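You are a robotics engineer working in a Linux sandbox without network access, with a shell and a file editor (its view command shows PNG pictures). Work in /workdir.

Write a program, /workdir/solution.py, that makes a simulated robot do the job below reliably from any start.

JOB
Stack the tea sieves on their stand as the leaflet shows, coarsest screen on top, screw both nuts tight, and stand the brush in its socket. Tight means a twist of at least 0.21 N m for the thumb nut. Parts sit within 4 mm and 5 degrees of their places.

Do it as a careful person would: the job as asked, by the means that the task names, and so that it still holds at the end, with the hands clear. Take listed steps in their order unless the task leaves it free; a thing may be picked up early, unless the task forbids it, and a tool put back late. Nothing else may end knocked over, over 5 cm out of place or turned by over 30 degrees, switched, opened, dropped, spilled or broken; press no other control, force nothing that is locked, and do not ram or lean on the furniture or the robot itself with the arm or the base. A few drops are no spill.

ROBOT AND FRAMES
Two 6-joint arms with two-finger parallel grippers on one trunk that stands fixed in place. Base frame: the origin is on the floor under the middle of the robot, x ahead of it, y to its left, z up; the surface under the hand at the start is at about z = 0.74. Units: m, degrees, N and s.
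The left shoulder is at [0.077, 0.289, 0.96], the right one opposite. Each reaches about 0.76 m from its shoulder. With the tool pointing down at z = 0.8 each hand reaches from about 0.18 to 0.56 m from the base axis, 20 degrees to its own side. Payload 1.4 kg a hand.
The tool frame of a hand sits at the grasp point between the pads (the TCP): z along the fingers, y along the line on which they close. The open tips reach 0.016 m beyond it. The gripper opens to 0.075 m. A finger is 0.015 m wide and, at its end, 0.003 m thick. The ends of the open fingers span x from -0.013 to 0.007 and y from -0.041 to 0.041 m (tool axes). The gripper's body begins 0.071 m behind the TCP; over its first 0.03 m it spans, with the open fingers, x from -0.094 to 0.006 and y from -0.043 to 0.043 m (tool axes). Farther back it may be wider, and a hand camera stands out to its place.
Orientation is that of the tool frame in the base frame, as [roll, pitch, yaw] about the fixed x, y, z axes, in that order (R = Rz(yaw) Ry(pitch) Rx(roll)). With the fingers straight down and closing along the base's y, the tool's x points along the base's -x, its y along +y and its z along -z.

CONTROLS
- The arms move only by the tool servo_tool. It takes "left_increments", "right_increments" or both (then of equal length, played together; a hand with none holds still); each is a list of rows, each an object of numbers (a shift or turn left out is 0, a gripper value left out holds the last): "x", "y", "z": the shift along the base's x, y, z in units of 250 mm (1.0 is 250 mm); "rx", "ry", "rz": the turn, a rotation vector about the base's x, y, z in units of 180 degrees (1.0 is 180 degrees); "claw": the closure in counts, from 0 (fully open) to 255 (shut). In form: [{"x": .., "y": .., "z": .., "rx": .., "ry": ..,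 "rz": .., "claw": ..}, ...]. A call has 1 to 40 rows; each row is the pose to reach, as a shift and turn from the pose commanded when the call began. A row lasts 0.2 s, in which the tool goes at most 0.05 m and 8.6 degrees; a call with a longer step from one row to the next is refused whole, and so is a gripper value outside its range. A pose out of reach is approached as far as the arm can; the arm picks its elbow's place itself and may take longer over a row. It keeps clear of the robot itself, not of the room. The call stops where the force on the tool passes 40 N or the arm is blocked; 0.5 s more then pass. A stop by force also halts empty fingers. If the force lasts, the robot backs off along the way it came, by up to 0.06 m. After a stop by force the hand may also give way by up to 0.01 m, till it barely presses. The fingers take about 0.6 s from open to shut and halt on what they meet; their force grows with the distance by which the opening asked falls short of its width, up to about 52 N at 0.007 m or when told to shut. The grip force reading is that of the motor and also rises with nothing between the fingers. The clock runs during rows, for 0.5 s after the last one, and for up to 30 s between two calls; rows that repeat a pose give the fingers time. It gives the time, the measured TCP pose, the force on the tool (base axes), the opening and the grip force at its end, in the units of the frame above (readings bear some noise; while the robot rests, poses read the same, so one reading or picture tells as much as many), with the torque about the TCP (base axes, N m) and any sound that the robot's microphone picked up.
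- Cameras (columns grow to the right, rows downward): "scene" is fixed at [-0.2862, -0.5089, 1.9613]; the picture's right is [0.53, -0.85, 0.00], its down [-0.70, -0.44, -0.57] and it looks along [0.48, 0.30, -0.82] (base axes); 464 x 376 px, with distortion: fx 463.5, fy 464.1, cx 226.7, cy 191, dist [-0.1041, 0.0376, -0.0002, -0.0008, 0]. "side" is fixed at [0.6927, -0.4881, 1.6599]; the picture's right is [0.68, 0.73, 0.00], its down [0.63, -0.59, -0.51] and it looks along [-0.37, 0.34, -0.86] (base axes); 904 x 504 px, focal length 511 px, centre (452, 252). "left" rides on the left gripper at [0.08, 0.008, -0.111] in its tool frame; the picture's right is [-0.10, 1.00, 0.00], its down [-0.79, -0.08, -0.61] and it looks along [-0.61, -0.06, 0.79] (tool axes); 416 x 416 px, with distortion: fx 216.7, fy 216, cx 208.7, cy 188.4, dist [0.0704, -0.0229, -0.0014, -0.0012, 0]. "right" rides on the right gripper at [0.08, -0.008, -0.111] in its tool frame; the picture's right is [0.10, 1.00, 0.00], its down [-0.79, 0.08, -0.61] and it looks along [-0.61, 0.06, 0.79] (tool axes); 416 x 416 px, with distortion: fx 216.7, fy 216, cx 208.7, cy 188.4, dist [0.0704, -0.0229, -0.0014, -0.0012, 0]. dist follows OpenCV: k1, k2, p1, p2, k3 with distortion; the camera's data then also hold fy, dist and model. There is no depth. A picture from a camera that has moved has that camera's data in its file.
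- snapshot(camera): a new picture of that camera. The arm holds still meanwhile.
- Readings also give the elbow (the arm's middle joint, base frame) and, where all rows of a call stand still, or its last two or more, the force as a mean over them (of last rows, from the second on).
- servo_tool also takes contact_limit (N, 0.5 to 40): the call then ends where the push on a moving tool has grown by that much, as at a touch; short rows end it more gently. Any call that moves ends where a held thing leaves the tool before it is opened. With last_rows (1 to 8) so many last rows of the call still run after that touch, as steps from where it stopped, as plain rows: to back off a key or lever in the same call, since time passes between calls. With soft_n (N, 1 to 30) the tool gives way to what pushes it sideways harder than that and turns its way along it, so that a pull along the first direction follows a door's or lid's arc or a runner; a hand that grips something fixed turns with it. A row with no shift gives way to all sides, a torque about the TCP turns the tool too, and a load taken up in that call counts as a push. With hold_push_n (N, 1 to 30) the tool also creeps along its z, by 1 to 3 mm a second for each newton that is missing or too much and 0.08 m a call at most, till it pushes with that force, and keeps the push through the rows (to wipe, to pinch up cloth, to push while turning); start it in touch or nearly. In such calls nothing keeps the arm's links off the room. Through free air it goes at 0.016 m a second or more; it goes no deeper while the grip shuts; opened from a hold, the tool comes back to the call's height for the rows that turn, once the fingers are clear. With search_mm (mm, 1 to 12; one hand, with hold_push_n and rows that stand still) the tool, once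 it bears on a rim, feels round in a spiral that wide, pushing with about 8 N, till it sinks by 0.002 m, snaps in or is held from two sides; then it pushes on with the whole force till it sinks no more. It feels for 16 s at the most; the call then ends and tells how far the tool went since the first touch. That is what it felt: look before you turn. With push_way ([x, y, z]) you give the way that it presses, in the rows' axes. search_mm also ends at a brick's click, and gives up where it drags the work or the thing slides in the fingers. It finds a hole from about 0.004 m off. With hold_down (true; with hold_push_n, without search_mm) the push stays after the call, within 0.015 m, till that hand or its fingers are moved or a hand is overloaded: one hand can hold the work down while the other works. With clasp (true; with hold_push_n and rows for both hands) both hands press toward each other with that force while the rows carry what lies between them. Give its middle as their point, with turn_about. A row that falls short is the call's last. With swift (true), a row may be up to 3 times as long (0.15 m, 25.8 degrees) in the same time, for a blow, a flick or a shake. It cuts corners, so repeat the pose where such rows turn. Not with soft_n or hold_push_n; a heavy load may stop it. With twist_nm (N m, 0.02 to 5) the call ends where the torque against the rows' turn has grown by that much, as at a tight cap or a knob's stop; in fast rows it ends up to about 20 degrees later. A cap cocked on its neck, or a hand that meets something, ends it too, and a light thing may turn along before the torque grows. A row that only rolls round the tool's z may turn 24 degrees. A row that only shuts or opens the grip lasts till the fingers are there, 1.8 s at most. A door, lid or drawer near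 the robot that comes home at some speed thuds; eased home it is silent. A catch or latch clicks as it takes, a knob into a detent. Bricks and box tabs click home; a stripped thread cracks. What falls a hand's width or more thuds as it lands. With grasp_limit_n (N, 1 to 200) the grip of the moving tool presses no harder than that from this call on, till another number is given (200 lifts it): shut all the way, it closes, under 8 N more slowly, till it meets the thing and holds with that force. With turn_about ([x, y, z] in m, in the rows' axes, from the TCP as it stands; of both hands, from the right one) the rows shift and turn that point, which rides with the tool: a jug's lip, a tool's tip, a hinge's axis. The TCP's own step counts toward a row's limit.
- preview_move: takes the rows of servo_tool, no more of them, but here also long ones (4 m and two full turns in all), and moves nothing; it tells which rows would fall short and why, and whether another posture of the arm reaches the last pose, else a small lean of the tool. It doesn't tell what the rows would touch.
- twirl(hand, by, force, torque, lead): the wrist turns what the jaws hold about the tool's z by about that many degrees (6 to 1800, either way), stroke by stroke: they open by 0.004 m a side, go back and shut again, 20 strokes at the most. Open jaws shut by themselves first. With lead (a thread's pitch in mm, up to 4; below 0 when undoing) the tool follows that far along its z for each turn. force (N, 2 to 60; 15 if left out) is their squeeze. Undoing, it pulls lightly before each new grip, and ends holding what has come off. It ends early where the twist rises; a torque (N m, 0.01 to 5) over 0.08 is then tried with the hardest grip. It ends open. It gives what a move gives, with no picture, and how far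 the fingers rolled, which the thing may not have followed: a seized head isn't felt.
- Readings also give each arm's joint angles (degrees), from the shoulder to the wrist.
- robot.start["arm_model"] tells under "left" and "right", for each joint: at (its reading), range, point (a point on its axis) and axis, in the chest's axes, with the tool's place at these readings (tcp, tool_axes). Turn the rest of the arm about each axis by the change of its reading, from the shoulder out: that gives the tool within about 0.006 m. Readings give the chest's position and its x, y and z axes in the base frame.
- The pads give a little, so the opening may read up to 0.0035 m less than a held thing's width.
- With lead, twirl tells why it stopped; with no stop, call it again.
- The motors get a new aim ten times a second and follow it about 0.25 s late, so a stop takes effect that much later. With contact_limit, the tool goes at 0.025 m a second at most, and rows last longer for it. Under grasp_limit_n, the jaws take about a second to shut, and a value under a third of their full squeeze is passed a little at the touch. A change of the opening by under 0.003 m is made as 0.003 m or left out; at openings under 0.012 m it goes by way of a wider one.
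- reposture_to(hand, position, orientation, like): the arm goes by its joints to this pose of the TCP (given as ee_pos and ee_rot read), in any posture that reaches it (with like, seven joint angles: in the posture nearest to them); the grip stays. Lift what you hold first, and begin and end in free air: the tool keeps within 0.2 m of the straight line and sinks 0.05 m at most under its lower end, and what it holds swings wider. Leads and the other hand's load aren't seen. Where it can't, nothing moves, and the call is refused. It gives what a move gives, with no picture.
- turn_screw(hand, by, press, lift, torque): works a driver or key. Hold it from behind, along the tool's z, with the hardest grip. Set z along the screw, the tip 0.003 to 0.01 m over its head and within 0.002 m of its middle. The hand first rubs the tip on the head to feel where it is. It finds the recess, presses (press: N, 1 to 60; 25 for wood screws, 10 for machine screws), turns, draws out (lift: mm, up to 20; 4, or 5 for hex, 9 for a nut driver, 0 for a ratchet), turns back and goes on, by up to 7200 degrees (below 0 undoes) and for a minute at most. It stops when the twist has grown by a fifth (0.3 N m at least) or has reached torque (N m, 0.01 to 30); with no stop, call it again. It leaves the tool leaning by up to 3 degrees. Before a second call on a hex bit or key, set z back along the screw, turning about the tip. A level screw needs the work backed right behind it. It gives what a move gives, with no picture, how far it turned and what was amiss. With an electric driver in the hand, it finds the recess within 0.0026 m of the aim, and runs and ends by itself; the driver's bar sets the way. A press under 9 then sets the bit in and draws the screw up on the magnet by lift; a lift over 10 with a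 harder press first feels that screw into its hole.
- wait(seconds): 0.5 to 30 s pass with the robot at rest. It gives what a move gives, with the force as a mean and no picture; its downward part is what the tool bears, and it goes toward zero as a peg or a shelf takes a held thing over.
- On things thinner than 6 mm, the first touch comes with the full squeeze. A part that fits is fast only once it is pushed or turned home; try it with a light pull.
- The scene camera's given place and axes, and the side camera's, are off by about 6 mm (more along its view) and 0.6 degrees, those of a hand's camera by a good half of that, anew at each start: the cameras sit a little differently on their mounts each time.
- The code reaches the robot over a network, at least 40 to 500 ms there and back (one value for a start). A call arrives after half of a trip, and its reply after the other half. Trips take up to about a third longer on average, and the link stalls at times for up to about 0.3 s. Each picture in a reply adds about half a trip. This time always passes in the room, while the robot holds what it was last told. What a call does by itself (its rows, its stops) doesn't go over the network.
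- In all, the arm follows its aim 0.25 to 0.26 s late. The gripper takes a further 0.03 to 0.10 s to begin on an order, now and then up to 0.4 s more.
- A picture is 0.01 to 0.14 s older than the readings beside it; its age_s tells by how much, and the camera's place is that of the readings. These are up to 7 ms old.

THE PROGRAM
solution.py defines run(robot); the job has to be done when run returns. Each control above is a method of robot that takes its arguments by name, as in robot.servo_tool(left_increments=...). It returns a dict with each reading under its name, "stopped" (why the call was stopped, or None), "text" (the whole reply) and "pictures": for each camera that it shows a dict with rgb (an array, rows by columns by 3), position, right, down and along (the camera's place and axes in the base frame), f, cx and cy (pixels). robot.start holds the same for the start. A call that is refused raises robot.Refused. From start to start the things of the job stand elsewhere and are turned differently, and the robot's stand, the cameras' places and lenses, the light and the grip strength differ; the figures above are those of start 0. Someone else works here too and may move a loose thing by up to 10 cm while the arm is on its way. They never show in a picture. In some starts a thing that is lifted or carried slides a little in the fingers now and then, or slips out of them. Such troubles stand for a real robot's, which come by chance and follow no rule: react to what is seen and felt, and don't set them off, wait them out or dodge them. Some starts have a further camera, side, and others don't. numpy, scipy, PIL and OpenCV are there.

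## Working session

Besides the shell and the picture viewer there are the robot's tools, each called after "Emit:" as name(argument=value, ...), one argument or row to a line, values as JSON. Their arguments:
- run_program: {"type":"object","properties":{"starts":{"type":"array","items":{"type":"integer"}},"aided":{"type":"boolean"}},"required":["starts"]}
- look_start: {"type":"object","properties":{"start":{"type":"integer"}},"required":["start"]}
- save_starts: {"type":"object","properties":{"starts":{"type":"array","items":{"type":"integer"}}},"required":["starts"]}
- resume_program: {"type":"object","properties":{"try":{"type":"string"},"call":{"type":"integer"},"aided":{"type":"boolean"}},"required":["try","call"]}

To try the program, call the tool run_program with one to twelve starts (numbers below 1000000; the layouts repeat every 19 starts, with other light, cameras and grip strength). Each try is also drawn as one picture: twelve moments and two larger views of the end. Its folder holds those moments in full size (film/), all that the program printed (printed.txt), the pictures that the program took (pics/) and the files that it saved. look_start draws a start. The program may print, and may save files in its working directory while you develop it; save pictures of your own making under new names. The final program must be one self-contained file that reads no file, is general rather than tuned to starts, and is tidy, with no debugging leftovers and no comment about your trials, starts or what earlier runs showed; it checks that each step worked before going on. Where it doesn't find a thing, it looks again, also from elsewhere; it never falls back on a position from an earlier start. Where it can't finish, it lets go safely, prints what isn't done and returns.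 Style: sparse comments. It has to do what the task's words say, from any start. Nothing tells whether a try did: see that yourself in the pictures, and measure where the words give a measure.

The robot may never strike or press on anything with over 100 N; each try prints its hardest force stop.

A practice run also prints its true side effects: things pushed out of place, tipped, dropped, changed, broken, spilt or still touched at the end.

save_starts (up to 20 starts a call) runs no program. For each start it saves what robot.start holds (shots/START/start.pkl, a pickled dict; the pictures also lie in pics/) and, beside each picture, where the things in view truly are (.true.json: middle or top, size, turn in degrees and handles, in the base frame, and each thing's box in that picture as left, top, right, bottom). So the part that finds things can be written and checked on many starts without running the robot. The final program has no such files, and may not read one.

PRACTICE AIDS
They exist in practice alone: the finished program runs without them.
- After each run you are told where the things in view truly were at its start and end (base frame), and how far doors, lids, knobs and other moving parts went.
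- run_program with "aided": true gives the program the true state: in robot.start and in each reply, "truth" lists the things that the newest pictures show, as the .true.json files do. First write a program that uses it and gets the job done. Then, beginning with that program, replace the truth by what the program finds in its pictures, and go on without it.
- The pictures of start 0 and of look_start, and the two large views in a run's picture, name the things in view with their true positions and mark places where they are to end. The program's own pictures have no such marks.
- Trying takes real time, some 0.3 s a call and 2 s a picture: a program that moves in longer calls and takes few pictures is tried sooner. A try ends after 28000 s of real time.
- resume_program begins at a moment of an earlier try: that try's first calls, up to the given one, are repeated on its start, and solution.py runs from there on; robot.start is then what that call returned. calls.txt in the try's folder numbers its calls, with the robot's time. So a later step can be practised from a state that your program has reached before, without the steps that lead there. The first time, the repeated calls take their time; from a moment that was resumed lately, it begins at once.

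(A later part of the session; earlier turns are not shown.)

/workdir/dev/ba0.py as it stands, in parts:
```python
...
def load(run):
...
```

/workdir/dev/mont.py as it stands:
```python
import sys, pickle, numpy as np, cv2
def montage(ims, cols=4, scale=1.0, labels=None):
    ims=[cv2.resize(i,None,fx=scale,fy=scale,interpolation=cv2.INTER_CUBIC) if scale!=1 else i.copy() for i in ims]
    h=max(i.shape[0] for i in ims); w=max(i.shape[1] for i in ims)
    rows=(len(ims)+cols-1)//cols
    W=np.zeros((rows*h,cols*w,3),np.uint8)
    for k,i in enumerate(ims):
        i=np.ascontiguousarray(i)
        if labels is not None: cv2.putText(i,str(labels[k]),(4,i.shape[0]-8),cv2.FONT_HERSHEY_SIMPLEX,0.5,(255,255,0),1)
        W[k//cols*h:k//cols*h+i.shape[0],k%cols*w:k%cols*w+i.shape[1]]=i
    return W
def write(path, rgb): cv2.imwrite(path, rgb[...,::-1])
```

View /workdir/runs/023_start71/film.png

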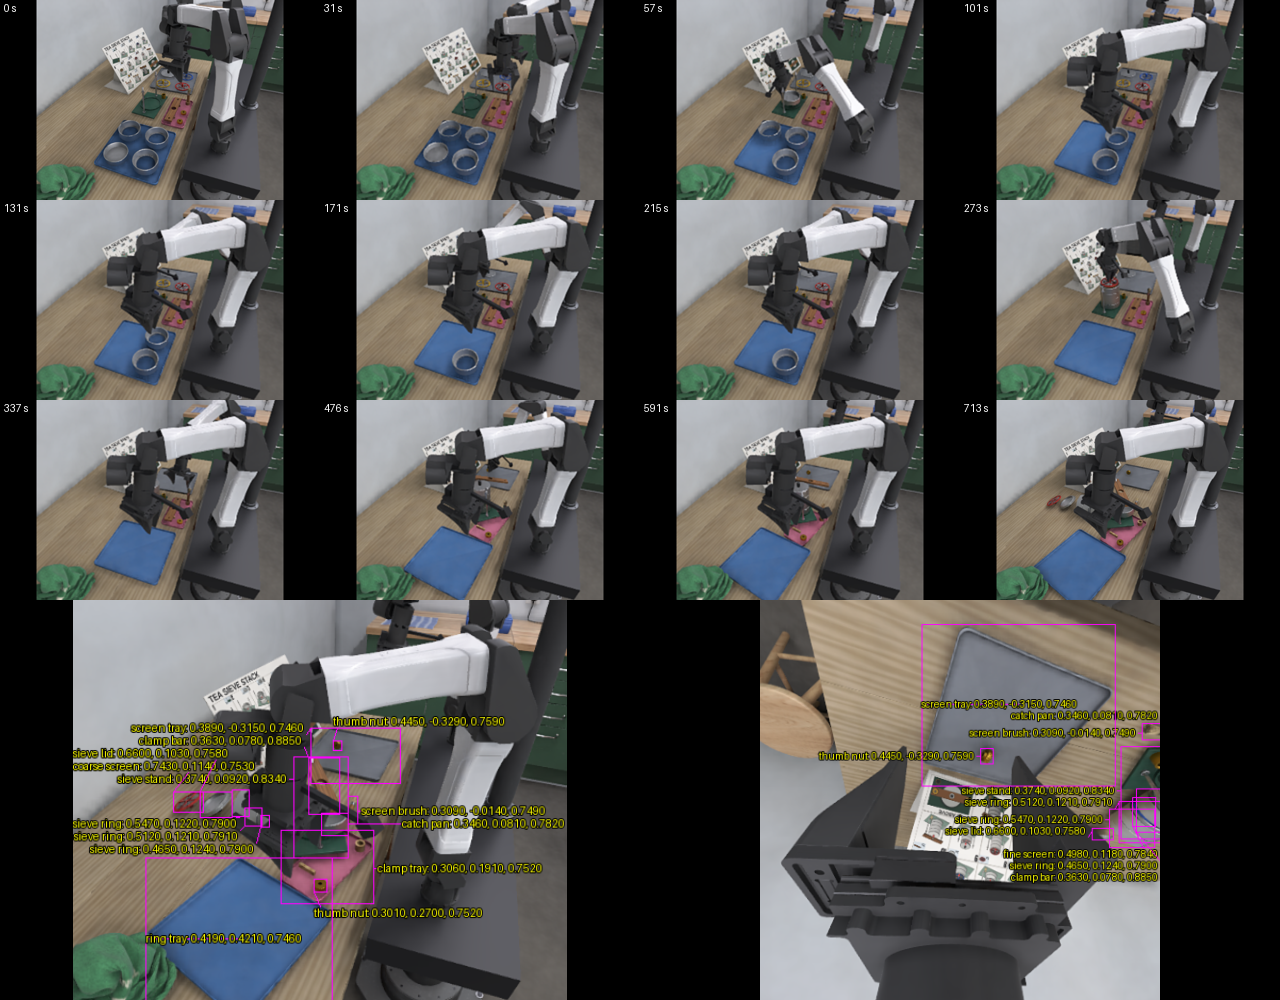

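```bash
cd /workdir && cat src/e_plan.py src/f_hand.py
```

```text
# ---------------------------------------------------------------- room for the hands

def hand_balls(opening):
    """Balls (x, y, z, radius) that fill the fingers, the gripper's body, the wrist and the camera."""
    balls = []
    for z, back, r, n in ((0.0145, -0.004, 0.0017, 2), (0.009, -0.01, 0.002, 3), (0.003, -0.016, 0.0022, 4),
                          (-0.004, -0.022, 0.0027, 5), (-0.012, -0.028, 0.0035, 5), (-0.021, -0.035, 0.005, 5),
                          (-0.032, -0.048, 0.007, 5), (-0.044, -0.08, 0.01, 5)):
        balls += [(x, s * (opening / 2 + r), z, r) for x in np.linspace(back + r, FINGER_FRONT - r, n) for s in (1, -1)]
    root = max(opening / 2 + 0.01, 0.031)
    balls += [(x, y, -0.06, 0.014) for x in np.linspace(-0.083, -0.005, 5) for y in (root, -root)]
    balls += [(x, 0, -0.06, 0.014) for x in (-0.083, -0.063)]
    balls += [(x, y, -0.086, 0.018) for x in np.linspace(-0.079, -0.009, 4) for y in (-0.028, 0, 0.028)]
    balls += [(-0.044, 0, z, r) for z, r in ((-0.125, 0.036), (-0.166, 0.055), (-0.21, 0.06))]
    balls += [(x, 0, -0.123, 0.01) for x in (0.0, 0.02, 0.04, 0.06)]
    balls += [(0.086, y, -0.12, 0.016) for y in (0.008, -0.008)]
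    return np.array(balls)


def load_balls(thing, grip):
    """Balls that fill a held thing, in the tool's frame; grip is the thing's pose there."""
    balls = np.concatenate([solid.balls() for solid in thing.shape.solids if solid.balls().size])
    return np.c_[apply(grip, balls[:, :3]), balls[:, 3]]


def placed(poses, balls):
    return balls[:, :3] @ np.swapaxes(poses[:, :3, :3], 1, 2) + poses[:, None, :3, 3]


class Room:
    """Where a hand can be: joint limits and the gaps to the table, the parts and what stands behind them."""

    def __init__(self, world, hand, opening, load=None, without=()):
        self.tool, self.balls = world.tools[hand], hand_balls(opening)
        self.bulky = self.balls[self.balls[:, 3] > 0.008]
        if load is not None:
            self.balls = np.r_[self.balls, load]
        self.things = [(inverse(thing.pose()), thing.shape) for thing in world.known()
                       if thing not in without and not thing.held()]
        self.back, self.middle, self.slack = world.back, world.stand.place()[1], world.slack

    def ease(self, poses):
        """Degrees to the nearest joint limit, or millimetres to where the arm thinks that it meets the robot."""
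        q = self.tool.joints_for(poses)
        margins = np.degrees(np.minimum(q - JOINT_LOW, JOINT_HIGH - q))
        margins[:, 2] *= np.minimum(np.abs(margins[:, 2]) / 64, 1) ** 1.6
        ease = margins.min(1)
        near = (ease > -5) & (poses[:, 0, 3] < 0.35)
        p = placed(forward(self.tool.hand, q[near]), self.bulky)
        gap = np.min([solid.distance(p) for solid in (PLINTH, *ARM_FEET)], 0) - self.bulky[:, 3]
        ease[near] = np.minimum(ease[near], 1000 * gap.min(1))
        return ease

    def gaps(self, poses, balls=None):
        """The gap around each ball at each pose, up to 0.03."""
        balls = self.balls if balls is None else balls
        p = placed(poses, balls)
        floor = TABLE + np.where(balls[:, 3] > 0.008, 0.012, 0.002)
        leaflet = self.back + 0.3 * (p[..., 2] - TABLE) + 0.6 * np.maximum(p[..., 1] - self.middle, 0)
        gap = np.minimum(p[..., 2] - floor, leaflet - p[..., 0])
        near = p[..., 0] < 0.24
        gap[near] = np.minimum(gap[near], PLINTH.distance(p[near]) + 0.004)
        for to_thing, shape in self.things:
            local, reach = apply(to_thing, p), balls[:, 3] + 0.03
            near = (local[..., 2] < shape.height + reach) & (np.hypot(local[..., 0], local[..., 1]) < shape.radius + reach)
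            if near.any():
                gap[near] = np.minimum(gap[near], np.min([s.distance(local[near]) for s in shape.solids], 0))
        return np.minimum(gap - balls[:, 3] + self.slack, 0.03)

    def gap(self, poses):
        return self.gaps(poses).min(1)

    def route(self, start, goal, margin=0.015):
        """Poses to pass from start to goal, joined by free straight ways, or None."""
        ends = np.array([start, goal])
        end_gap, least_ease = self.gap(ends), min(3.0, self.ease(ends).min() - 0.5)

        def free(poses):
            away = np.linalg.norm(poses[:, None, :3, 3] - ends[:, :3, 3], axis=-1)
            need = np.minimum((end_gap - 0.002 + 0.08 * np.maximum(away - 0.03, 0)).min(1), margin)
            ok = self.ease(poses) > least_ease
            ok[ok] = self.gap(poses[ok]) > need[ok]
            return ok

        def joined(A, B):
            way = between(A, B, 0.008)
            return free(way[::-5]).all() and free(way).all()

        if joined(start, goal):
            return [goal]
        nodes, halfway = [], forward(self.tool.hand, joints(self.tool.hand, ends).mean(0))
        turned_far = np.linalg.norm(rotvec(start @ inverse(goal))) > 1.5
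        for end, other in (ends, ends[::-1]):
            home = unit((arm_base(self.tool.hand) - end[:3, 3]) * (1, 1, 0))
            tipped = Rotation.from_rotvec(np.cross(UP, home) * 0.25).as_matrix() @ end[:3, :3]
            shifts = [np.zeros(3)] + [turn(2, a) @ home * d for a in np.radians([0, 30, -30, 60, -60, 95, -95])
                                      for d in (0.06, 0.13)]
            for up, shift, R in itertools.product((0, 0.02, 0.05, 0.09, 0.14, 0.19), shifts,
                                                  (end[:3, :3], (halfway if turned_far else other)[:3, :3], tipped)):
                nodes.append(rigid(end[:3, 3] + up * UP + shift, R))
        nodes = np.array(nodes)
        nodes = np.r_[ends, nodes[free(nodes)]]
        angle = np.arccos(np.clip((np.einsum("aij,bij->ab", nodes[:, :3, :3], nodes[:, :3, :3]) - 1) / 2, -1, 1))
        length = np.linalg.norm(nodes[:, None, :3, 3] - nodes[:, :3, 3], axis=-1) + 0.1 * angle
        cramped = 1 + 60 * (0.03 - self.gap(nodes))
        cost = np.where(angle < 2.4, length * (cramped[:, None] + cramped) / 2 + 0.04, np.inf)
        checked = set()
        for _ in range(400):
            before = dijkstra(cost, indices=1, return_predecessors=True)[1]
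            if before[0] < 0:
                return None
            path = [0]
            while path[-1] != 1:
                path.append(before[path[-1]])
            for a, b in zip(path, path[1:]):
                if (a, b) not in checked:
                    if not joined(nodes[a], nodes[b]):
                        # Ways much like a blocked one are tried later.
                        alike = np.exp(-(length[a][:, None] + length[b]) / 0.06)
                        cost += 0.1 * (alike + alike.T)
                        cost[a, b] = cost[b, a] = np.inf
                        break
                    checked.add((a, b))
            else:
                return list(nodes[path[1:]])
        return None

    def worth(self, poses, heights, watched):
        """How comfortable it is to come straight down to each pose, with a point of the tool's frame in clear sight.

        Below 0 it can't be done."""
        worth = np.minimum(np.min([(self.ease(raised(poses, h)) - 1) / full for h, full in zip(heights, (12, 12, 4))], 0), 1)
        bulk = np.clip((-self.balls[:, 2] - 0.02) / 0.035, 0, 1)
        for h in heights:
            ok = worth > 0
            room = (self.gaps(raised(poses[ok], h)) - 0.0005 - 0.0035 * bulk) / (0.002 + 0.02 * bulk)
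            worth[ok] = np.minimum(worth[ok], room.min(1))
        sight = np.linspace(self.tool.camera.local[:3, 3], watched, 9)[:-3]
        ok = worth > 0
        worth[ok] *= 0.4 + 20 * np.maximum(self.gaps(raised(poses[ok], heights[1]), np.c_[sight, np.zeros(6)]).min(1), 0)
        return worth


# ---------------------------------------------------------------- moving a hand

STIFFNESS = np.array([80, 80, 80, 12, 12, 12])
FRICTION = np.radians([0.12, 0.28, 0.1, 0.18, 0.2, 0.2])
WEIGHTS = {"pan": 1.8, "ring": 1.8, "lid": 1.5, "bar": 0.5, "nut": 0.6}
SLIDE = spread((1.0, 0.2, 1.0), (0.5, 1.5, 0.5))


class Trouble(Exception):
    """A step didn't work."""


class Missing(Trouble):
    """A part is nowhere to be seen."""


def allowed(q):
    """Joint angles within their ranges, with the elbow kept from stretching out."""
    q = q + max(JOINT_LOW[2] + np.radians(8) - q[2], 0) * np.array([0, -0.5, 1, -0.5, 0, 0])
    return np.clip(q, JOINT_LOW + 0.005, JOINT_HIGH - 0.005)


class Hand:
    """One arm, moved by the true poses of its tool."""

    def __init__(self, robot, world, name):
        self.robot, self.world, self.name, self.tool = robot, world, name, world.tools[name]
        self.aim, self.astray, self.reply = self.tool.reading, False, robot.start
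        self.load = self.grasp = None

    def pose(self):
        return self.tool.pose()

    def miss(self, T):
        return T[:3, 3] - self.pose()[:3, 3]

    def room(self, opening=None):
        load = load_balls(self.load, self.load.local) if self.load else None
        return Room(self.world, self.name, self.tool.opening if opening is None else opening, load)

    def torque_about(self, point):
        """The upward part of the torque on the tool, about a point."""
        force, torque = self.reply[self.name + "_ft_force"], self.reply[self.name + "_wrist_torque"]
        return torque[2] + np.cross(self.pose()[:3, 3] - point, force)[2]

    def take_in(self, reply):
        self.reply, self.tool.opening = reply, reply[self.name + "_grip_width"]
        self.tool.read(read_pose(reply, self.name))

    def rows(self, aims):
        """Splits the way into rows that are short enough, also for a nearly straight elbow, which sets the arm swinging."""
        bends = np.degrees(joints(self.name, np.array([self.aim, *aims]))[:, 2] - ELBOW_BEND)
        least = np.abs(np.diff(bends)) / np.maximum((bends[1:] + bends[:-1]) / 12, 4)
        return [T for A, B, n in zip([self.aim, *aims], aims, least) for T in between(A, B, 0.045, 8.5, n)]

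    def play(self, aims, opening=None, **options):
        """Runs through commanded poses; tells whether it got to the last one."""
        aims, arrived = self.rows(aims), True
        claw = {} if opening is None else {"claw": int(round(255 * (1 - min(opening, OPEN) / OPEN)))}
        while aims and arrived:
            part, aims = aims[:40], aims[40:]
            steps = [np.r_[(T - self.aim)[:3, 3] / 0.25, rotvec(T @ inverse(self.aim)) / np.pi] for T in part]
            rows = [dict(zip(("x", "y", "z", "rx", "ry", "rz"), step.tolist()), **claw) for step in steps]
            try:
                self.take_in(self.robot.servo_tool(**{self.name + "_increments": rows}, **options))
            except self.robot.Refused as refusal:
                raise Trouble("a move was refused (%s)" % refusal)
            arrived = not (self.reply["stopped"] or any("out of reach" in key for key in self.reply))
            self.aim = part[-1]
        if self.astray or not arrived:
            self.stay()
        if self.load and self.tool.opening < 0.4 * self.grasp.width:
            self.lose()
        return arrived

    def stay(self):
        """Commands the arm to where it is, as the commanded pose is unknown after a call that ended early."""
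        self.aim = forward(self.name, allowed(self.tool.parent.q + self.sag(self.tool.parent.q)))
        angles = Rotation.from_matrix(self.aim[:3, :3]).as_euler("xyz", degrees=True)
        try:
            self.take_in(self.robot.reposture_to(hand=self.name, position=self.aim[:3, 3].tolist(), orientation=angles.tolist(),
                                                 like=self.reply[self.name + "_joint angles"]))
            self.astray = False
        except self.robot.Refused:
            self.astray = True

    def sag(self, q):
        if self.load is None:
            return 0.0
        z = (forward(self.name, q + 1e-4 * np.eye(7, 6)) @ self.load.local)[:, 2, 3]
        return WEIGHTS.get(self.load.name, 0.2) * (z[:6] - z[6]) / 1e-4 / STIFFNESS

    def command(self, T, keep=0.0):
        """The pose to command so as to get to T. On a short way a share of the joints' present lag is kept."""
        q = self.tool.joints_for(T)
        aim = q + self.sag(q)
        if keep:
            now, trail = joints(self.name, self.aim), np.linalg.norm((self.aim - self.tool.reading)[:3, 3])
            aim += keep * (now - self.tool.parent.q - self.sag(q)) * 0.01 / max(trail, 0.01)
            aim += FRICTION * np.tanh((aim - now) / 0.004)
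        return forward(self.name, allowed(aim))

    def glide(self, aim, step):
        way = between(self.aim, aim, step, 7)
        if not self.play([*way, way[-1]]):
            raise Trouble("the %s hand was stopped" % self.name)

    def nudge(self, shift, step=0.003):
        self.glide(forward(self.name, allowed(joints(self.name, shifted(self.aim, shift)))), step)

    def lower(self, T, within=0.001, tries=3):
        """Comes down to T and nudges the tool sideways, never back up, as the joints lag otherwise on that way."""
        for attempt in range(tries):
            miss = self.miss(T)
            aside = np.hypot(miss[0], miss[1])
            if aside < within and miss[2] > -0.002:
                return
            self.glide(self.command(raised(T, -max(miss[2], 0)), 0.9 if attempt and aside > 0.002 else 0.6), 0.007)

    def follow(self, route):
        """Goes straight from pose to pose, to end in free air."""
        aims, last = [], self.aim
        for via in route:
            way = between(last, self.command(via), 0.022 if self.load else 0.03, 7.5)
            aims, last = aims + [*way, way[-1], way[-1]], way[-1]
        return self.play(aims[:-1])

    def rise(self, height):
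        """Goes straight up, as far as there is reach and room."""
        room, way = self.room(), np.array([raised(self.pose(), dz) for dz in np.linspace(0, height, 9)])
        ease, gap = room.ease(way), room.gap(way)
        free = (ease > min(ease[0] - 0.5, 1.5)) & (gap > min(gap[0] - 0.002, 0.002))
        self.follow([way[max(np.cumprod(free).sum() - 1, 2)]])

    def route(self, T, opening=None):
        """A free way to T, if need be from higher up; the fingers take the opening as soon as they have room for that."""
        for last in (False, True):
            if opening is not None and abs(opening - self.tool.opening) > 0.003:
                widths = np.linspace(self.tool.opening, opening, 4)[1:]
                if min(self.room(width).gap(self.pose()[None])[0] for width in widths) > 0.008:
                    self.grip(opening)
            route = self.room().route(self.pose(), T)
            if route or last or opening is None or not self.cramped():
                return route
            self.rise(0.04)

    def cramped(self):
        return self.room().gap(self.pose()[None])[0] < 0.022

    def travel(self, T, opening=None, route=None):
        route = route or self.route(T, opening)
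        if route is None:
            raise Trouble("no free way for the %s hand" % self.name)
        if not self.follow(route) or np.linalg.norm(self.miss(T)) > 0.018:
            raise Trouble("the %s hand was held up on its way" % self.name)
        if opening is not None and abs(opening - self.tool.opening) > 0.003:
            self.grip(opening)

    def grip(self, opening, force=200):
        self.play([self.aim] * 2, opening, grasp_limit_n=force)

    def take(self, thing, grasp):
        self.grip(0, 35)
        if abs(self.tool.opening - grasp.width) > 0.0025 + 0.04 * grasp.width:
            self.grip(grasp.opening)
            thing.lost = True
            raise Trouble("the grip on the %s missed" % thing.name)
        thing.shape, self.load, self.grasp = SHAPES[thing.name], thing, grasp
        thing.move_to(self.tool, spread(0, 0))
        thing.doubt(thing.in_own_axes(spread((2, 1.5, 1.5), (2.5, 3, 3))))

    def let_go(self):
        thing, self.load = self.load, None
        thing.move_to(None, spread((1.5, 1.5, 2), 2))
        self.grip(self.grasp.opening)

    def unload(self):
        """Lowers the load onto whatever is below it and lets go."""
        if self.load:
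            way = np.array([raised(self.pose(), -dz) for dz in np.arange(0, 0.4, 0.003)])
            self.follow([way[np.argmax(self.room().gap(way) < self.world.slack)]])
            self.let_go()
            self.rise(0.04)

    def lose(self):
        thing, self.load = self.load, None
        thing.lost, middle = True, thing.middle()
        thing.hang(None, rigid((*middle[:2], max(self.world.levels(middle[None])[0], TABLE + thing.shape.rest))), JOLT)
        raise Trouble("the %s slipped out of the fingers" % thing.name)

    def look(self):
        if self.load:
            self.load.doubt(self.load.in_own_axes(SLIDE))
        shot = self.robot.snapshot(camera=self.name)["pictures"][self.name]
        picture = self.world.picture(self.name, shot)
        self.world.track(picture)
        return picture
```

```bash
cd /workdir && cat dev/calls.py; OMP_NUM_THREADS=1 python dev/calls.py 023_start71 250 275 | cut -c1-260; OMP_NUM_THREADS=1 python dev/calls.py 023_start71 312 354 | cut -c1-260
```

```text
"""calls.py RUN first last: prints the calls of a run."""
import pickle,numpy as np,sys
LOG,M=pickle.load(open(f'/workdir/runs/{sys.argv[1]}/log.pkl','rb'))
a,b=int(sys.argv[2]),int(sys.argv[3])
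print('marks',sorted(M))
for k in range(a,min(b+1,len(LOG))):
    n,kw,r=LOG[k]
    key=[x for x in kw if 'increments' in x]
    s=str({x:kw[x] for x in kw if 'increments' not in x} or '')
    if key:
        rows=kw[key[0]]; h=key[0].split('_')[0]; l=rows[-1]
        s+=f" {h} n={len(rows)} d={np.round([l['x']*250,l['y']*250,l['z']*250],1)} r={np.round([l['rx']*180,l['ry']*180,l['rz']*180],1)} claw={l.get('claw')} pos={r[h+'_ee_pos']} rot={r[h+'_ee_rot']} F={r[h+'_ft_force']} M={r[h+'_wrist_torque']} w={r[h+'_grip_width']}"
    print(k,r.get('t'),n[:5],s,r.get('stopped') or '',*[r[x] for x in r if 'reach' in x or 'sound' in x or 'heard' in x])
marks [18, 38, 55, 78, 97, 136, 157, 178, 198, 241, 321, 361, 376]
250 395.0 servo {'grasp_limit_n': 35} left n=2 d=[0. 0. 0.] r=[0. 0. 0.] claw=255 pos=[0.2523, 0.0523, 0.7653] rot=[-174.7, 49.7, 53.3] F=[-0.7, 0.5, 0.5] M=[0.0, 0.0, 0.0] w=0.0285 
251 396.2 servo  left n=3 d=[ 0.3 -0.2 36.9] r=[-0.2  0.4  0.1] claw=None pos=[0.2523, 0.0535, 0.798] rot=[-173.9, 49.7, 53.9] F=[-0.1, -0.2, -2.0] M=[0.03, -0.01, 0.01] w=0.0285 
252 None snaps {'camera': 'left'} 
253 None snaps {'camera': 'left'} 
254 398.2 servo  left n=3 d=[ -1.4  -1.  -12.8] r=[ 6.5 -8.2 -6.5] claw=None pos=[0.2514, 0.0527, 0.7868] rot=[-176.9, 39.9, 45.5] F=[0.6, 0.7, -1.2] M=[-0.02, 0.05, 0.0] w=0.0285 
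255 None snaps {'camera': 'left'} 
256 399.8 servo  left n=3 d=[ -1.4   0.1 -13. ] r=[0.7 0.1 0.1] claw=None pos=[0.2516, 0.0513, 0.7773] rot=[-177.2, 39.3, 45.4] F=[0.4, 0.8, -0.2] M=[-0.06, 0.0, -0.03] w=0.0285 
257 None snaps {'camera': 'left'} 
258 401.5 servo  left n=3 d=[ 0.4 -0.2 -9.4] r=[-0.2  0.7  0. ] claw=None pos=[0.2506, 0.0531, 0.7666] rot=[-175.9, 39.8, 46.4] F=[-5.4, 1.4, 1.5] M=[0.09, -0.07, 0.05] w=0.0285 
259 402.7 servo {'grasp_limit_n': 200} left n=2 d=[0. 0. 0.] r=[0. 0. 0.] claw=96 pos=[0.2506, 0.052, 0.7669] rot=[-176.2, 39.7, 46.1] F=[0.6, 0.1, -0.3] M=[0.06, -0.01, -0.01] w=0.0467 
260 403.9 servo  left n=3 d=[ 0.7  1.7 40.5] r=[ 0.3 -0.1  0.2] claw=None pos=[0.2503, 0.053, 0.805] rot=[-175.7, 39.8, 46.4] F=[-1.1, 0.5, -0.3] M=[-0.04, 0.0, 0.02] w=0.0467 
261 None snaps {'camera': 'left'} 
262 410.8 servo  left n=3 d=[3.6 2.6 0.4] r=[-7.2  6.8  7.1] claw=None pos=[0.2561, 0.0548, 0.8089] rot=[-175.8, 49.4, 53.4] F=[0.4, -0.3, 0.3] M=[0.1, 0.04, -0.02] w=0.0467 
263 None snaps {'camera': 'left'} 
264 412.7 servo  left n=5 d=[ -1.7   1.5 -22.7] r=[-0.2  0.3  0.2] claw=None pos=[0.2538, 0.0557, 0.7859] rot=[-175.2, 49.7, 54.0] F=[1.5, -0.3, 0.0] M=[-0.04, 0.03, -0.07] w=0.0467 
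265 None snaps {'camera': 'left'} 
266 414.5 servo  left n=4 d=[ -0.6   0.4 -19.9] r=[ 0.3 -0.3 -0.1] claw=None pos=[0.2538, 0.0565, 0.7662] rot=[-175.4, 49.7, 53.9] F=[0.6, -0.3, 0.3] M=[0.04, 0.05, 0.03] w=0.0467 
267 415.5 servo  left n=2 d=[ 1.  -1.8  0.4] r=[ 0.1 -0.1 -0.2] claw=None pos=[0.2536, 0.0556, 0.7657] rot=[-175.4, 49.7, 53.8] F=[-0.9, 0.1, 0.4] M=[0.0, 0.02, -0.01] w=0.0467 
268 417.1 servo {'grasp_limit_n': 35} left n=2 d=[0. 0. 0.] r=[0. 0. 0.] claw=255 pos=[0.2548, 0.0546, 0.7656] rot=[-175.5, 49.6, 53.8] F=[-1.3, 0.3, 0.8] M=[-0.01, 0.04, 0.0] w=0.029 
269 418.4 servo  left n=3 d=[ 1.9 -1.  36.8] r=[-0.5  0.   0.3] claw=None pos=[0.2566, 0.0548, 0.7996] rot=[-175.1, 49.7, 54.3] F=[3.1, -1.0, -2.8] M=[0.02, -0.03, 0.06] w=0.029 
270 None snaps {'camera': 'left'} 
271 425.4 servo  left n=30 d=[ 5.6 -5.  26.2] r=[ 83.2  93.4 105.9] claw=None pos=[0.2606, 0.0682, 0.8292] rot=[-170.8, -49.3, -143.6] F=[-7.4, 10.6, 2.5] M=[0.2, 0.24, -0.04] w=0.029 
272 None snaps {'camera': 'left'} 
273 432.6 servo  left n=30 d=[  56.6 -245.6  -40.8] r=[ -31.8 -102.6  -76.8] claw=None pos=[0.3155, -0.1906, 0.7835] rot=[-173.6, 46.3, 105.0] F=[-1.0, 2.0, -0.1] M=[0.08, 0.06, 0.01] w=0.0285 
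274 None snaps {'camera': 'left'} 
275 434.4 servo  left n=4 d=[ -1.9  -0.6 -14. ] r=[-0.3  0.1  0.1] claw=None pos=[0.3167, -0.1926, 0.7752] rot=[-174.2, 47.0, 104.9] F=[0.9, -0.2, 3.6] M=[0.21, -0.04, 0.03] w=0.0285 
marks [18, 38, 55, 78, 97, 136, 157, 178, 198, 241, 321, 361, 376]
312 494.3 servo  right n=3 d=[ 4.6 -0.2 39.2] r=[-0.2 -1.  -0. ] claw=None pos=[0.4393, -0.327, 0.7894] rot=[-179.2, 45.1, 153.4] F=[2.3, -0.5, -3.9] M=[0.0, -0.07, -0.05] w=0.029 
313 None snaps {'camera': 'right'} 
314 498.9 servo  right n=18 d=[ 6.1  7.7 28.6] r=[-40.6  90.9  70.8] claw=None pos=[0.4495, -0.3183, 0.8199] rot=[-173.0, -43.9, -114.8] F=[-3.0, -1.7, -0.5] M=[0.06, -0.05, -0.05] w=0.029 
315 None snaps {'camera': 'right'} 
316 500.5 servo  right n=3 d=[ -0.5  -2.1 -13.5] r=[-0.6  0.4  0.4] claw=None pos=[0.4493, -0.32, 0.8083] rot=[-172.9, -44.4, -114.4] F=[1.1, 1.3, 0.0] M=[0.0, 0.03, -0.03] w=0.029 
317 None snaps {'camera': 'right'} 
318 502.1 servo  right n=3 d=[-0.2  0.9 -9.4] r=[ 0.2 -0.2 -0.3] claw=None pos=[0.4489, -0.3196, 0.7983] rot=[-173.1, -44.5, -114.2] F=[-0.2, 0.8, -0.4] M=[0.0, 0.0, -0.03] w=0.029 
319 503.3 servo {'grasp_limit_n': 200} right n=2 d=[0. 0. 0.] r=[0. 0. 0.] claw=96 pos=[0.4491, -0.3201, 0.7989] rot=[-173.3, -44.7, -114.2] F=[-0.4, 0.4, 0.3] M=[0.05, 0.02, -0.01] w=0.0469 
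320 504.6 servo  right n=3 d=[-0.1  0.6 39.9] r=[ 0.6 -0.1 -0.3] claw=None pos=[0.4489, -0.3195, 0.8369] rot=[-173.4, -44.8, -114.0] F=[-0.1, 0.4, -0.6] M=[0.01, -0.02, 0.01] w=0.0469 
321 None snaps {'camera': 'right'} 
322 506.0 servo {'grasp_limit_n': 200} right n=2 d=[0. 0. 0.] r=[0. 0. 0.] claw=0 pos=[0.4485, -0.3197, 0.8372] rot=[-173.6, -44.9, -113.9] F=[0.1, 0.2, -0.4] M=[0.02, -0.03, 0.01] w=0.075 
323 508.3 servo  right n=8 d=[-18.8 -22.7  63. ] r=[ 42.6 -13.1  -9.9] claw=None pos=[0.431, -0.3419, 0.8996] rot=[178.0, -1.1, -121.1] F=[-3.9, -0.4, -0.4] M=[-0.05, 0.05, 0.03] w=0.075 
324 None snaps {'camera': 'right'} 
325 513.9 servo  right n=17 d=[12.7 18.2  0.4] r=[  -4.3    0.6 -119.9] claw=None pos=[0.4426, -0.3234, 0.9001] rot=[-178.1, -1.6, 119.3] F=[-0.3, 0.2, -1.2] M=[-0.02, -0.01, 0.0] w=0.075 
326 None snaps {'camera': 'right'} 
327 517.9 servo  right n=9 d=[10.2 -7.2 -1.6] r=[ -2.1   0.4 -60. ] claw=None pos=[0.4533, -0.3314, 0.8988] rot=[-177.7, 0.8, 59.4] F=[2.5, -0.4, 0.7] M=[0.02, 0.03, 0.03] w=0.075 
328 None snaps {'camera': 'right'} 
329 521.1 servo  right n=5 d=[33.1 95.9 34.3] r=[ 0.6 -0.1 20. ] claw=None pos=[0.487, -0.2355, 0.9357] rot=[-178.3, 0.1, 78.7] F=[-3.0, -1.4, -0.1] M=[0.01, -0.01, 0.02] w=0.075 
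330 None snaps {'camera': 'right'} 
331 524.5 servo  right n=6 d=[   6.8 -130.9  -17.6] r=[-14.6   2.7   0.5] claw=None pos=[0.4921, -0.3653, 0.918] rot=[-178.1, 14.6, 79.3] F=[-1.9, -0.2, 1.0] M=[0.01, -0.03, -0.03] w=0.075 
332 None snaps {'camera': 'right'} 
333 529.0 servo  right n=11 d=[-206.5  132.9   18.2] r=[14.5 -2.3 -0.6] claw=None pos=[0.2885, -0.2353, 0.9364] rot=[-177.6, 0.6, 79.3] F=[2.9, -0.2, 1.3] M=[-0.01, -0.05, 0.06] w=0.075 
334 None snaps {'camera': 'right'} 
335 532.2 servo  right n=6 d=[   7.1 -130.1  -17.8] r=[-14.3   2.6   0.6] claw=None pos=[0.2917, -0.363, 0.9179] rot=[-177.3, 14.8, 79.7] F=[-1.0, 0.3, -0.8] M=[0.02, 0.03, -0.04] w=0.075 
336 None snaps {'camera': 'right'} 
337 537.2 servo  right n=15 d=[ 88.1 272.4   0.4] r=[  3.3  -0.5 100. ] claw=None pos=[0.3826, -0.0933, 0.919] rot=[-179.8, 13.1, 178.6] F=[-1.3, -0.9, 0.1] M=[-0.03, -0.02, -0.08] w=0.075 
338 None snaps {'camera': 'right'} 
339 542.0 servo  right n=10 d=[  54.4 -233.2  -91.9] r=[ 0.4 -0.  -0. ] claw=None pos=[0.4332, -0.3267, 0.8271] rot=[-180.0, 12.7, 178.5] F=[-1.7, 0.1, 0.4] M=[-0.05, 0.03, -0.05] w=0.075 
340 None snaps {'camera': 'right'} 
341 547.8 servo  right n=18 d=[ 13.4 -16.7   0.8] r=[  11.6    9.6 -119.7] claw=None pos=[0.4513, -0.3408, 0.8268] rot=[-178.3, 0.9, 59.5] F=[7.1, -1.3, -0.4] M=[0.08, 0.08, 0.07] w=0.075 
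342 None snaps {'camera': 'right'} 
343 556.6 servo  right n=33 d=[-11.  15.   0.] r=[  -5.2    0.7 -139.9] claw=None pos=[0.4387, -0.3264, 0.8254] rot=[177.6, 0.6, -81.6] F=[1.6, -0.7, -0.2] M=[0.05, 0.0, -0.03] w=0.075 
344 None snaps {'camera': 'right'} 
345 560.6 servo  right n=9 d=[-157.1  136.8   91. ] r=[14.4  2.7 -0.6] claw=None pos=[0.2838, -0.1894, 0.9181] rot=[177.6, 15.1, -81.7] F=[1.1, 0.0, 0.7] M=[0.0, -0.03, 0.02] w=0.075 
346 None snaps {'camera': 'right'} 
347 566.1 servo  right n=14 d=[ -10.2 -232.3   83.9] r=[ -7.3   3.4 -89.7] claw=None pos=[0.2703, -0.4203, 1.0022] rot=[178.9, 8.0, -170.8] F=[-2.2, 1.1, -1.5] M=[0.0, -0.1, 0.07] w=0.075 
348 567.7 servo {'grasp_limit_n': 200} left n=2 d=[0. 0. 0.] r=[0. 0. 0.] claw=0 pos=[0.2806, 0.4137, 1.003] rot=[-177.2, 10.2, 173.4] F=[1.8, 0.6, 0.6] M=[0.0, -0.02, 0.01] w=0.075 
349 570.9 servo  left n=13 d=[ 104.8 -303.1  -83.1] r=[ -1.1  -3.4 -10.3] claw=None pos=[0.3841, 0.112, 0.9185] rot=[-176.9, 13.2, 163.0] F=[-1.9, 1.2, 0.3] M=[-0.02, -0.01, -0.04] w=0.075 
350 None snaps {'camera': 'left'} 
351 574.9 servo  left n=7 d=[-155.3  -15.    20.5] r=[ 5.7 14.8 -0. ] claw=None pos=[0.2301, 0.0954, 0.9371] rot=[-178.3, -2.0, 162.7] F=[1.5, -0.4, 0.8] M=[0.02, -0.02, -0.04] w=0.075 
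352 None snaps {'camera': 'left'} 
353 578.9 servo  left n=7 d=[  53.   111.1 -115.7] r=[-0.7 -0.6  0. ] claw=None pos=[0.2795, 0.1736, 0.8494] rot=[-169.6, 2.2, 157.1] F=[-9.3, -4.6, 18.1] M=[-0.69, -1.81, -0.73] w=0.075 
354 580.2 servo  left n=3 d=[-16.1   5.9  34.4] r=[ 0.  0. -0.] claw=None pos=[0.272, 0.1885, 0.8559] rot=[-172.6, 1.4, 159.7] F=[-3.8, -6.8, -2.6] M=[0.35, -0.04, -0.46] w=0.075 
```

```bash
cd /workdir && ls runs/023_start71/pics | tail -60 | tr '\n' ' '; cat dev/show.py; OMP_NUM_THREADS=1 python - <<'EOF'
import pickle,numpy as np
LOG,M=pickle.load(open('runs/023_start71/log.pkl','rb'))
last={}
for k,(n,kw,r) in enumerate(LOG):
    if k<238: continue
    for t in r.get('truth',[]) or []:
        if t['name'] in('sieve stand','clamp tray','screen tray','ring tray','sieve lid','screen brush'):
            c=np.array(t['centre'])
            if t['name'] not in last or np.linalg.norm(c-last[t['name']])>0.003:
                print(k,t['name'],c,t['yaw'],t['tilt']); last[t['name']]=c
EOF
```

```text
357_right.json 357_right.png 362_right.json 362_right.png 365_right.json 365_right.png 367_right.json 367_right.png 369_right.json 369_right.png 371_right.json 371_right.png 373_right.json 373_right.png 376_right.json 376_right.png 378_right.json 378_right.png 380_right.json 380_right.png 382_right.json 382_right.png 384_right.json 384_right.png 386_right.json 386_right.png 389_right.json 389_right.png 393_left.json 393_left.png 395_left.json 395_left.png 408_left.json 408_left.png 409_left.json 409_left.png 412_left.json 412_left.png 423_right.json 423_right.png 424_right.json 424_right.png 427_right.json 427_right.png 429_right.json 429_right.png 432_right.json 432_right.png 436_right.json 436_right.png 442_right.json 442_right.png 444_right.json 444_right.png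 448_right.json 448_right.png 450_right.json 450_right.png 452_right.json 452_right.png """show.py RUN call... : thaws the nearest earlier mark is not needed; raw pictures -> tmp/a.png"""
import sys,pickle,cv2,numpy as np
sys.path.insert(0,'/workdir/dev')
from mont import montage, write
ims=[];lb=[]
for a in sys.argv[1:]:
    run,ks=a.split(':'); L=pickle.load(open(f'/workdir/runs/{run}/log.pkl','rb'))[0]
    for k in map(int,ks.split(',')):
        while L[k][0]!='snapshot': k-=1
        rgb=L[k][2]['pictures'][L[k][1]['camera']]['rgb']
        ims.append((255*(rgb[:280]/255)**.7).astype(np.uint8)); lb.append(f'{run[-2:]} {k}')
write('/workdir/tmp/a.png',montage(ims,4,1,lb))
238 sieve stand [0.442 0.023 0.825] -93.0 0
238 sieve lid [0.443 0.022 0.891] 133.0 0
238 screen brush [ 0.248 -0.048  0.794] 89.0 0
238 clamp tray [0.281 0.036 0.752] -91.0 0
238 ring tray [0.385 0.325 0.746] -90.0 0
238 screen tray [ 0.382 -0.266  0.746] -88.0 0
273 sieve stand [ 0.388 -0.096  0.833] -21.0 5
273 sieve lid [ 0.392 -0.102  0.899] -148.0 5
273 screen tray [ 0.389 -0.315  0.746] -94.0 0
281 sieve stand [0.375 0.04  0.834] -51.0 5
281 sieve lid [0.381 0.034 0.899] 172.0 5
281 screen brush [0.243 0.06  0.794] 69.0 0
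281 ring tray [0.392 0.382 0.746] -97.0 0
281 clamp tray [0.294 0.136 0.752] -104.0 0
293 sieve lid [0.383 0.037 0.9  ] 172.0 5
294 sieve lid [0.382 0.034 0.899] 172.0 5
296 sieve lid [0.382 0.031 0.9  ] 172.0 6
298 sieve lid [0.383 0.035 0.899] 173.0 5
353 sieve stand [0.378 0.047 0.834] -53.0 5
353 sieve lid [0.387 0.043 0.9  ] 171.0 5
353 screen brush [0.246 0.067 0.794] 68.0 0
353 clamp tray [0.297 0.141 0.752] -105.0 0
353 ring tray [0.395 0.386 0.746] -98.0 0
354 sieve stand [0.378 0.056 0.834] -56.0 5
354 sieve lid [0.386 0.052 0.9  ] 168.0 5
354 screen brush [0.247 0.081 0.794] 66.0 0
354 clamp tray [0.302 0.154 0.752] -107.0 0
354 ring tray [0.401 0.395 0.746] -101.0 0
361 sieve stand [0.378 0.061 0.834] -59.0 5
361 screen brush [0.249 0.087 0.794] 66.0 0
361 ring tray [0.404 0.399 0.746] -102.0 0
361 clamp tray [0.304 0.159 0.752] -107.0 0
369 sieve stand [0.378 0.068 0.834] -59.0 5
369 sieve lid [0.385 0.062 0.9  ] 164.0 5
369 screen brush [0.248 0.091 0.794] 63.0 0
369 clamp tray [0.303 0.163 0.752] -107.0 0
373 ring tray [0.404 0.402 0.746] -103.0 0
376 sieve stand [0.372 0.09  0.834] -65.0 5
376 sieve lid [0.379 0.082 0.9  ] 159.0 5
376 screen brush [0.249 0.12  0.794] 61.0 0
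376 ring tray [0.419 0.42  0.746] -106.0 0
376 clamp tray [0.307 0.19  0.752] -109.0 0
381 sieve stand [0.374 0.093 0.834] -65.0 5
381 sieve lid [0.415 0.125 0.905] 157.0 20
383 sieve lid [0.411 0.121 0.905] 157.0 19
385 sieve lid [0.415 0.124 0.905] 157.0 20
389 sieve lid [0.416 0.121 0.905] 156.0 20
390 sieve lid [0.415 0.115 0.905] 157.0 19
390 screen brush [0.247 0.118 0.824] 67.0 1
392 sieve lid [0.39  0.098 0.902] 160.0 7
392 screen brush [ 0.309 -0.014  0.749] 5.0 88
394 sieve lid [0.383 0.093 0.9  ] 159.0 5
396 sieve lid [0.388 0.103 0.904] 157.0 7
398 sieve lid [0.427 0.136 0.904] 155.0 26
400 sieve lid [0.66  0.103 0.758] 32.0 153
```

```bash
cd /workdir && for s in 70 73 72; do echo == $s; awk '/bar (left|right)/{f=1} f' runs/023_start$s/trace.txt | grep -v "touch\|drag\|back\|down \[.*tilt" | cut -c1-150 | head -75; done
```

```text
== 70
@207 bar left [320.  38. 756.] tilt 22 lean 0 az -90
   @217 held 0.0372 0.88 tilt 1.2 ('T', 307, 41, 794, -91.0, 1)
   @218 over [-1.5 -0.1 46.8] tilt 0.8 az -85 roll 0
   @234 left True [-0.3 -0.5  0. ] tilt 0.2 0.94 - ('T', 437, 19, 891, -85.0, 0)
mark 234
@234 nut left [265. 114. 744.] tilt 42 lean 0 az -135
   @243 held 0.0285 0.77 tilt 0.7 ('T', 253, 117, 785, 90.0, 0)
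   @244 over [-18.5  -1.6  -0.9] tilt 0.5 az 35 roll 0
   @251 put down [258. 109. 789.] 92
@251 find nut
FAILED nut the nut can't be found
mark 309
@309 nut left [265.  44. 744.] tilt 22 lean 0 az -135
   @318 held 0.0285 0.97 tilt 1.2 ('T', 254, 46, 785, 90.0, 0)
Inject nut row 3
Trying again, as the nut slipped out of the fingers
@320 find nut
      recognised nut [303.  51. 750.] tilt 0 0.84
FAILED nut the nut can't be found
mark 375
@375 brush left [343. 145. 751.] tilt 111 lean 89 az -90
      recognised nut [263. 112. 758.] tilt 89 0.95
Trying again, as the brush is not where it was
@380 find brush
FAILED brush the brush can't be found
END
== 73
@202 bar left [260.  34. 756.] tilt 22 lean 0 az -88
   @212 held 0.0372 0.93 tilt 0.6 ('T', 251, 33, 793, -88.0, 1)
   @213 over [ 0.7 -1.3 45.3] tilt 0.2 az 3 roll 0
   @227 left True [0.3 0.4 0.1] tilt 0.2 0.95 0.91 ('T', 453, 101, 891, 3.0, 0)
mark 227
@227 nut left [201.  36. 744.] tilt -15 lean 0 az -30
   @236 held 0.0291 0.00! tilt 0.1 ('T', 196, 39, 784, 92.0, 0)
Trying again, as the left hand was held up on its way
   @241 over [-1.1  0.8 22.4] tilt 0.4 az 54 roll 0
   @248 put down [201.  36. 744.] 0
@248 nut left [200.  37. 743.] tilt -15 lean 0 az -41
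   @257 held 0.0288 0.85 tilt 3.0 ('T', 200, 36, 784, 176.0, 0)
Trying again, as no way to carry the nut
   @260 over [-1.6  1.1 21.1] tilt 0.1 az -36 roll 0
   @267 put down [201.  36. 744.] 0
@267 nut right [200.  37. 743.] tilt 47 lean 0 az 156
Trying again, as the nut is not where it was
@273 find nut
      recognised nut [202. 164. 750.] tilt 1 0.87
FAILED nut the nut can't be found
mark 332
@332 nut left [204.  94. 744.] tilt -5 lean 1 az -33
   @341 held 0.0291 - tilt 1.5 ('T', 204, 93, 785, 178.0, 0)
Inject nut row 6
Trying again, as the nut slipped out of the fingers
@343 find nut
      recognised nut [239. 114. 751.] tilt 1 0.78
      recognised nut [203. 164. 752.] tilt 1 1.00
      recognised nut [203. 164. 751.] tilt 1 0.83
Found nut [203. 164. 751.] tilt 1 0.83 T 203 163 752 89.0 0
@360 nut left [203. 164. 743.] tilt -5 lean 1 az -39
   @369 held 0.0288 - tilt 0.9 ('T', 202, 164, 786, 89.0, 0)
   @370 over [-1.2 -0.6 27.5] tilt 0.4 az -104 roll 0
   @384 left True [-0.2 -0.5 -0.3] tilt 0.5 0.79 0.89 ('T', 373, 95, 911, 26.0, 0)
mark 384
@384 brush right [278. -69. 749.] tilt 62 lean 87 az 96
      recognised brush [151. -83. 772.] tilt 106 0.86
Trying again, as the brush is not where it was
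Trying again, as the brush is out of reach
Trying again, as the brush is out of reach
Trying again, as the brush is out of reach
Trying again, as the brush is out of reach
Trying again, as the brush is out of reach
Trying again, as the brush is out of reach
FAILED brush the brush is out of reach
END
== 72
@207 bar left [404. -11. 756.] tilt 36 lean 0 az -90
   @218 held 0.0375 0.92 tilt 0.6 ('T', 409, -9, 790, -90.0, 0)
   @219 over [-0.8  0.2 45.9] tilt 6.1 az -92 roll 6
   @231 left True [0.2 0.2 1.6] tilt 0.0 0.94 - ('T', 533, -13, 891, -88.0, 0)
mark 231
@231 nut left [348.  -7. 744.] tilt 47 lean 0 az -30
   @240 held 0.0293 0.58! tilt 0.3 ('T', 354, -4, 783, 90.0, 0)
   @241 over [-20.4   0.6  -2. ] tilt 0.8 az 71 roll 0
   @248 put down [345. -15. 789.] 92
@248 find nut
      recognised nut [348.  -9. 758.] tilt 90 0.93
      recognised nut [347.  -9. 758.] tilt 90 0.94
Found nut [347.  -9. 758.] tilt 90 0.94 T 356 -6 759 162.0 90
Cannot tip 178
mark 257
@257 nut left [345. -16. 758.] tilt 75 lean 90 az 74
   @266 held 0.029 0.70! tilt 90.1 ('T', 356, -6, 791, 162.0, 90)
   @267 over [-0.8  0.8 30.7] tilt 0.3 az -28 roll 0
   @297 left True [ 1.1 -1.2  0.6] tilt 0.3 0.84 - ('T', 535, -92, 911, 82.0, 0)
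mark 297
@297 nut left [347.  63. 744.] tilt 22 lean 0 az -34
   @305 held 0.0293 0.90 tilt 1.5 ('T', 353, 67, 783, 90.0, 0)
Inject nut row 2
Trying again, as the nut slipped out of the fingers
@307 find nut
      recognised nut [396.  60. 751.] tilt 0 1.00
      recognised nut [395.  60. 752.] tilt 1 1.00
Found nut [395.  60. 752.] tilt 1 1.00 T 403 63 752 92.0 0
@312 nut left [395.  60. 744.] tilt 22 lean 1 az -67
   @321 held 0.0288 0.91 tilt 1.8 ('T', 403, 65, 783, 93.0, 0)
   @322 over [ 2.2  0.1 29.4] tilt 0.7 az -47 roll 0
   @337 left True [-0.1 -0.2  0.3] tilt 0.5 0.92 0.93 ('T', 530, 68, 911, 115.0, 0)
mark 337
@337 brush right [346. -97. 745.] tilt 54 lean 0 az 84
   @346 held 0.013 0.98 tilt 1.7 ('T', 350, -95, 827, 96.0, 2)
Inject brush row 2
Trying again, as the brush slipped out of the fingers
@349 find brush
      recognised brush [451. -97. 753.] tilt 88 0.92
      recognised brush [452. -96. 755.] tilt 87 0.84
Found brush [452. -96. 755.] tilt 87 0.84 T 456 -102 760 -38.0 90
@365 brush right [ 420. -135.  753.] tilt 129 lean 87 az 41
   @376 held 0.013 0.82 tilt 90.4 ('T', 451, -101, 791, -39.0, 91)
Trying again, as no way to carry the brush
   @379 over [-21.2   1.9   0.5] tilt 0.6 az 1 roll 0
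   @386 put down [ 354. -261.  752.] 90
@386 find brush
      recognised brush [ 406. -272.  747.] tilt 91 0.95
      recognised brush [ 404. -271.  744.] tilt 92 0.98
Found brush [ 404. -271.  744.] tilt 92 0.98 T 413 -272 753 82.0 88
Trying again, as the brush is out of reach
Trying again, as the brush is out of reach
Trying again, as the brush is out of reach
Trying again, as the brush is out of reach
Trying again, as the brush is out of reach
FAILED brush the brush is out of reach
END
```

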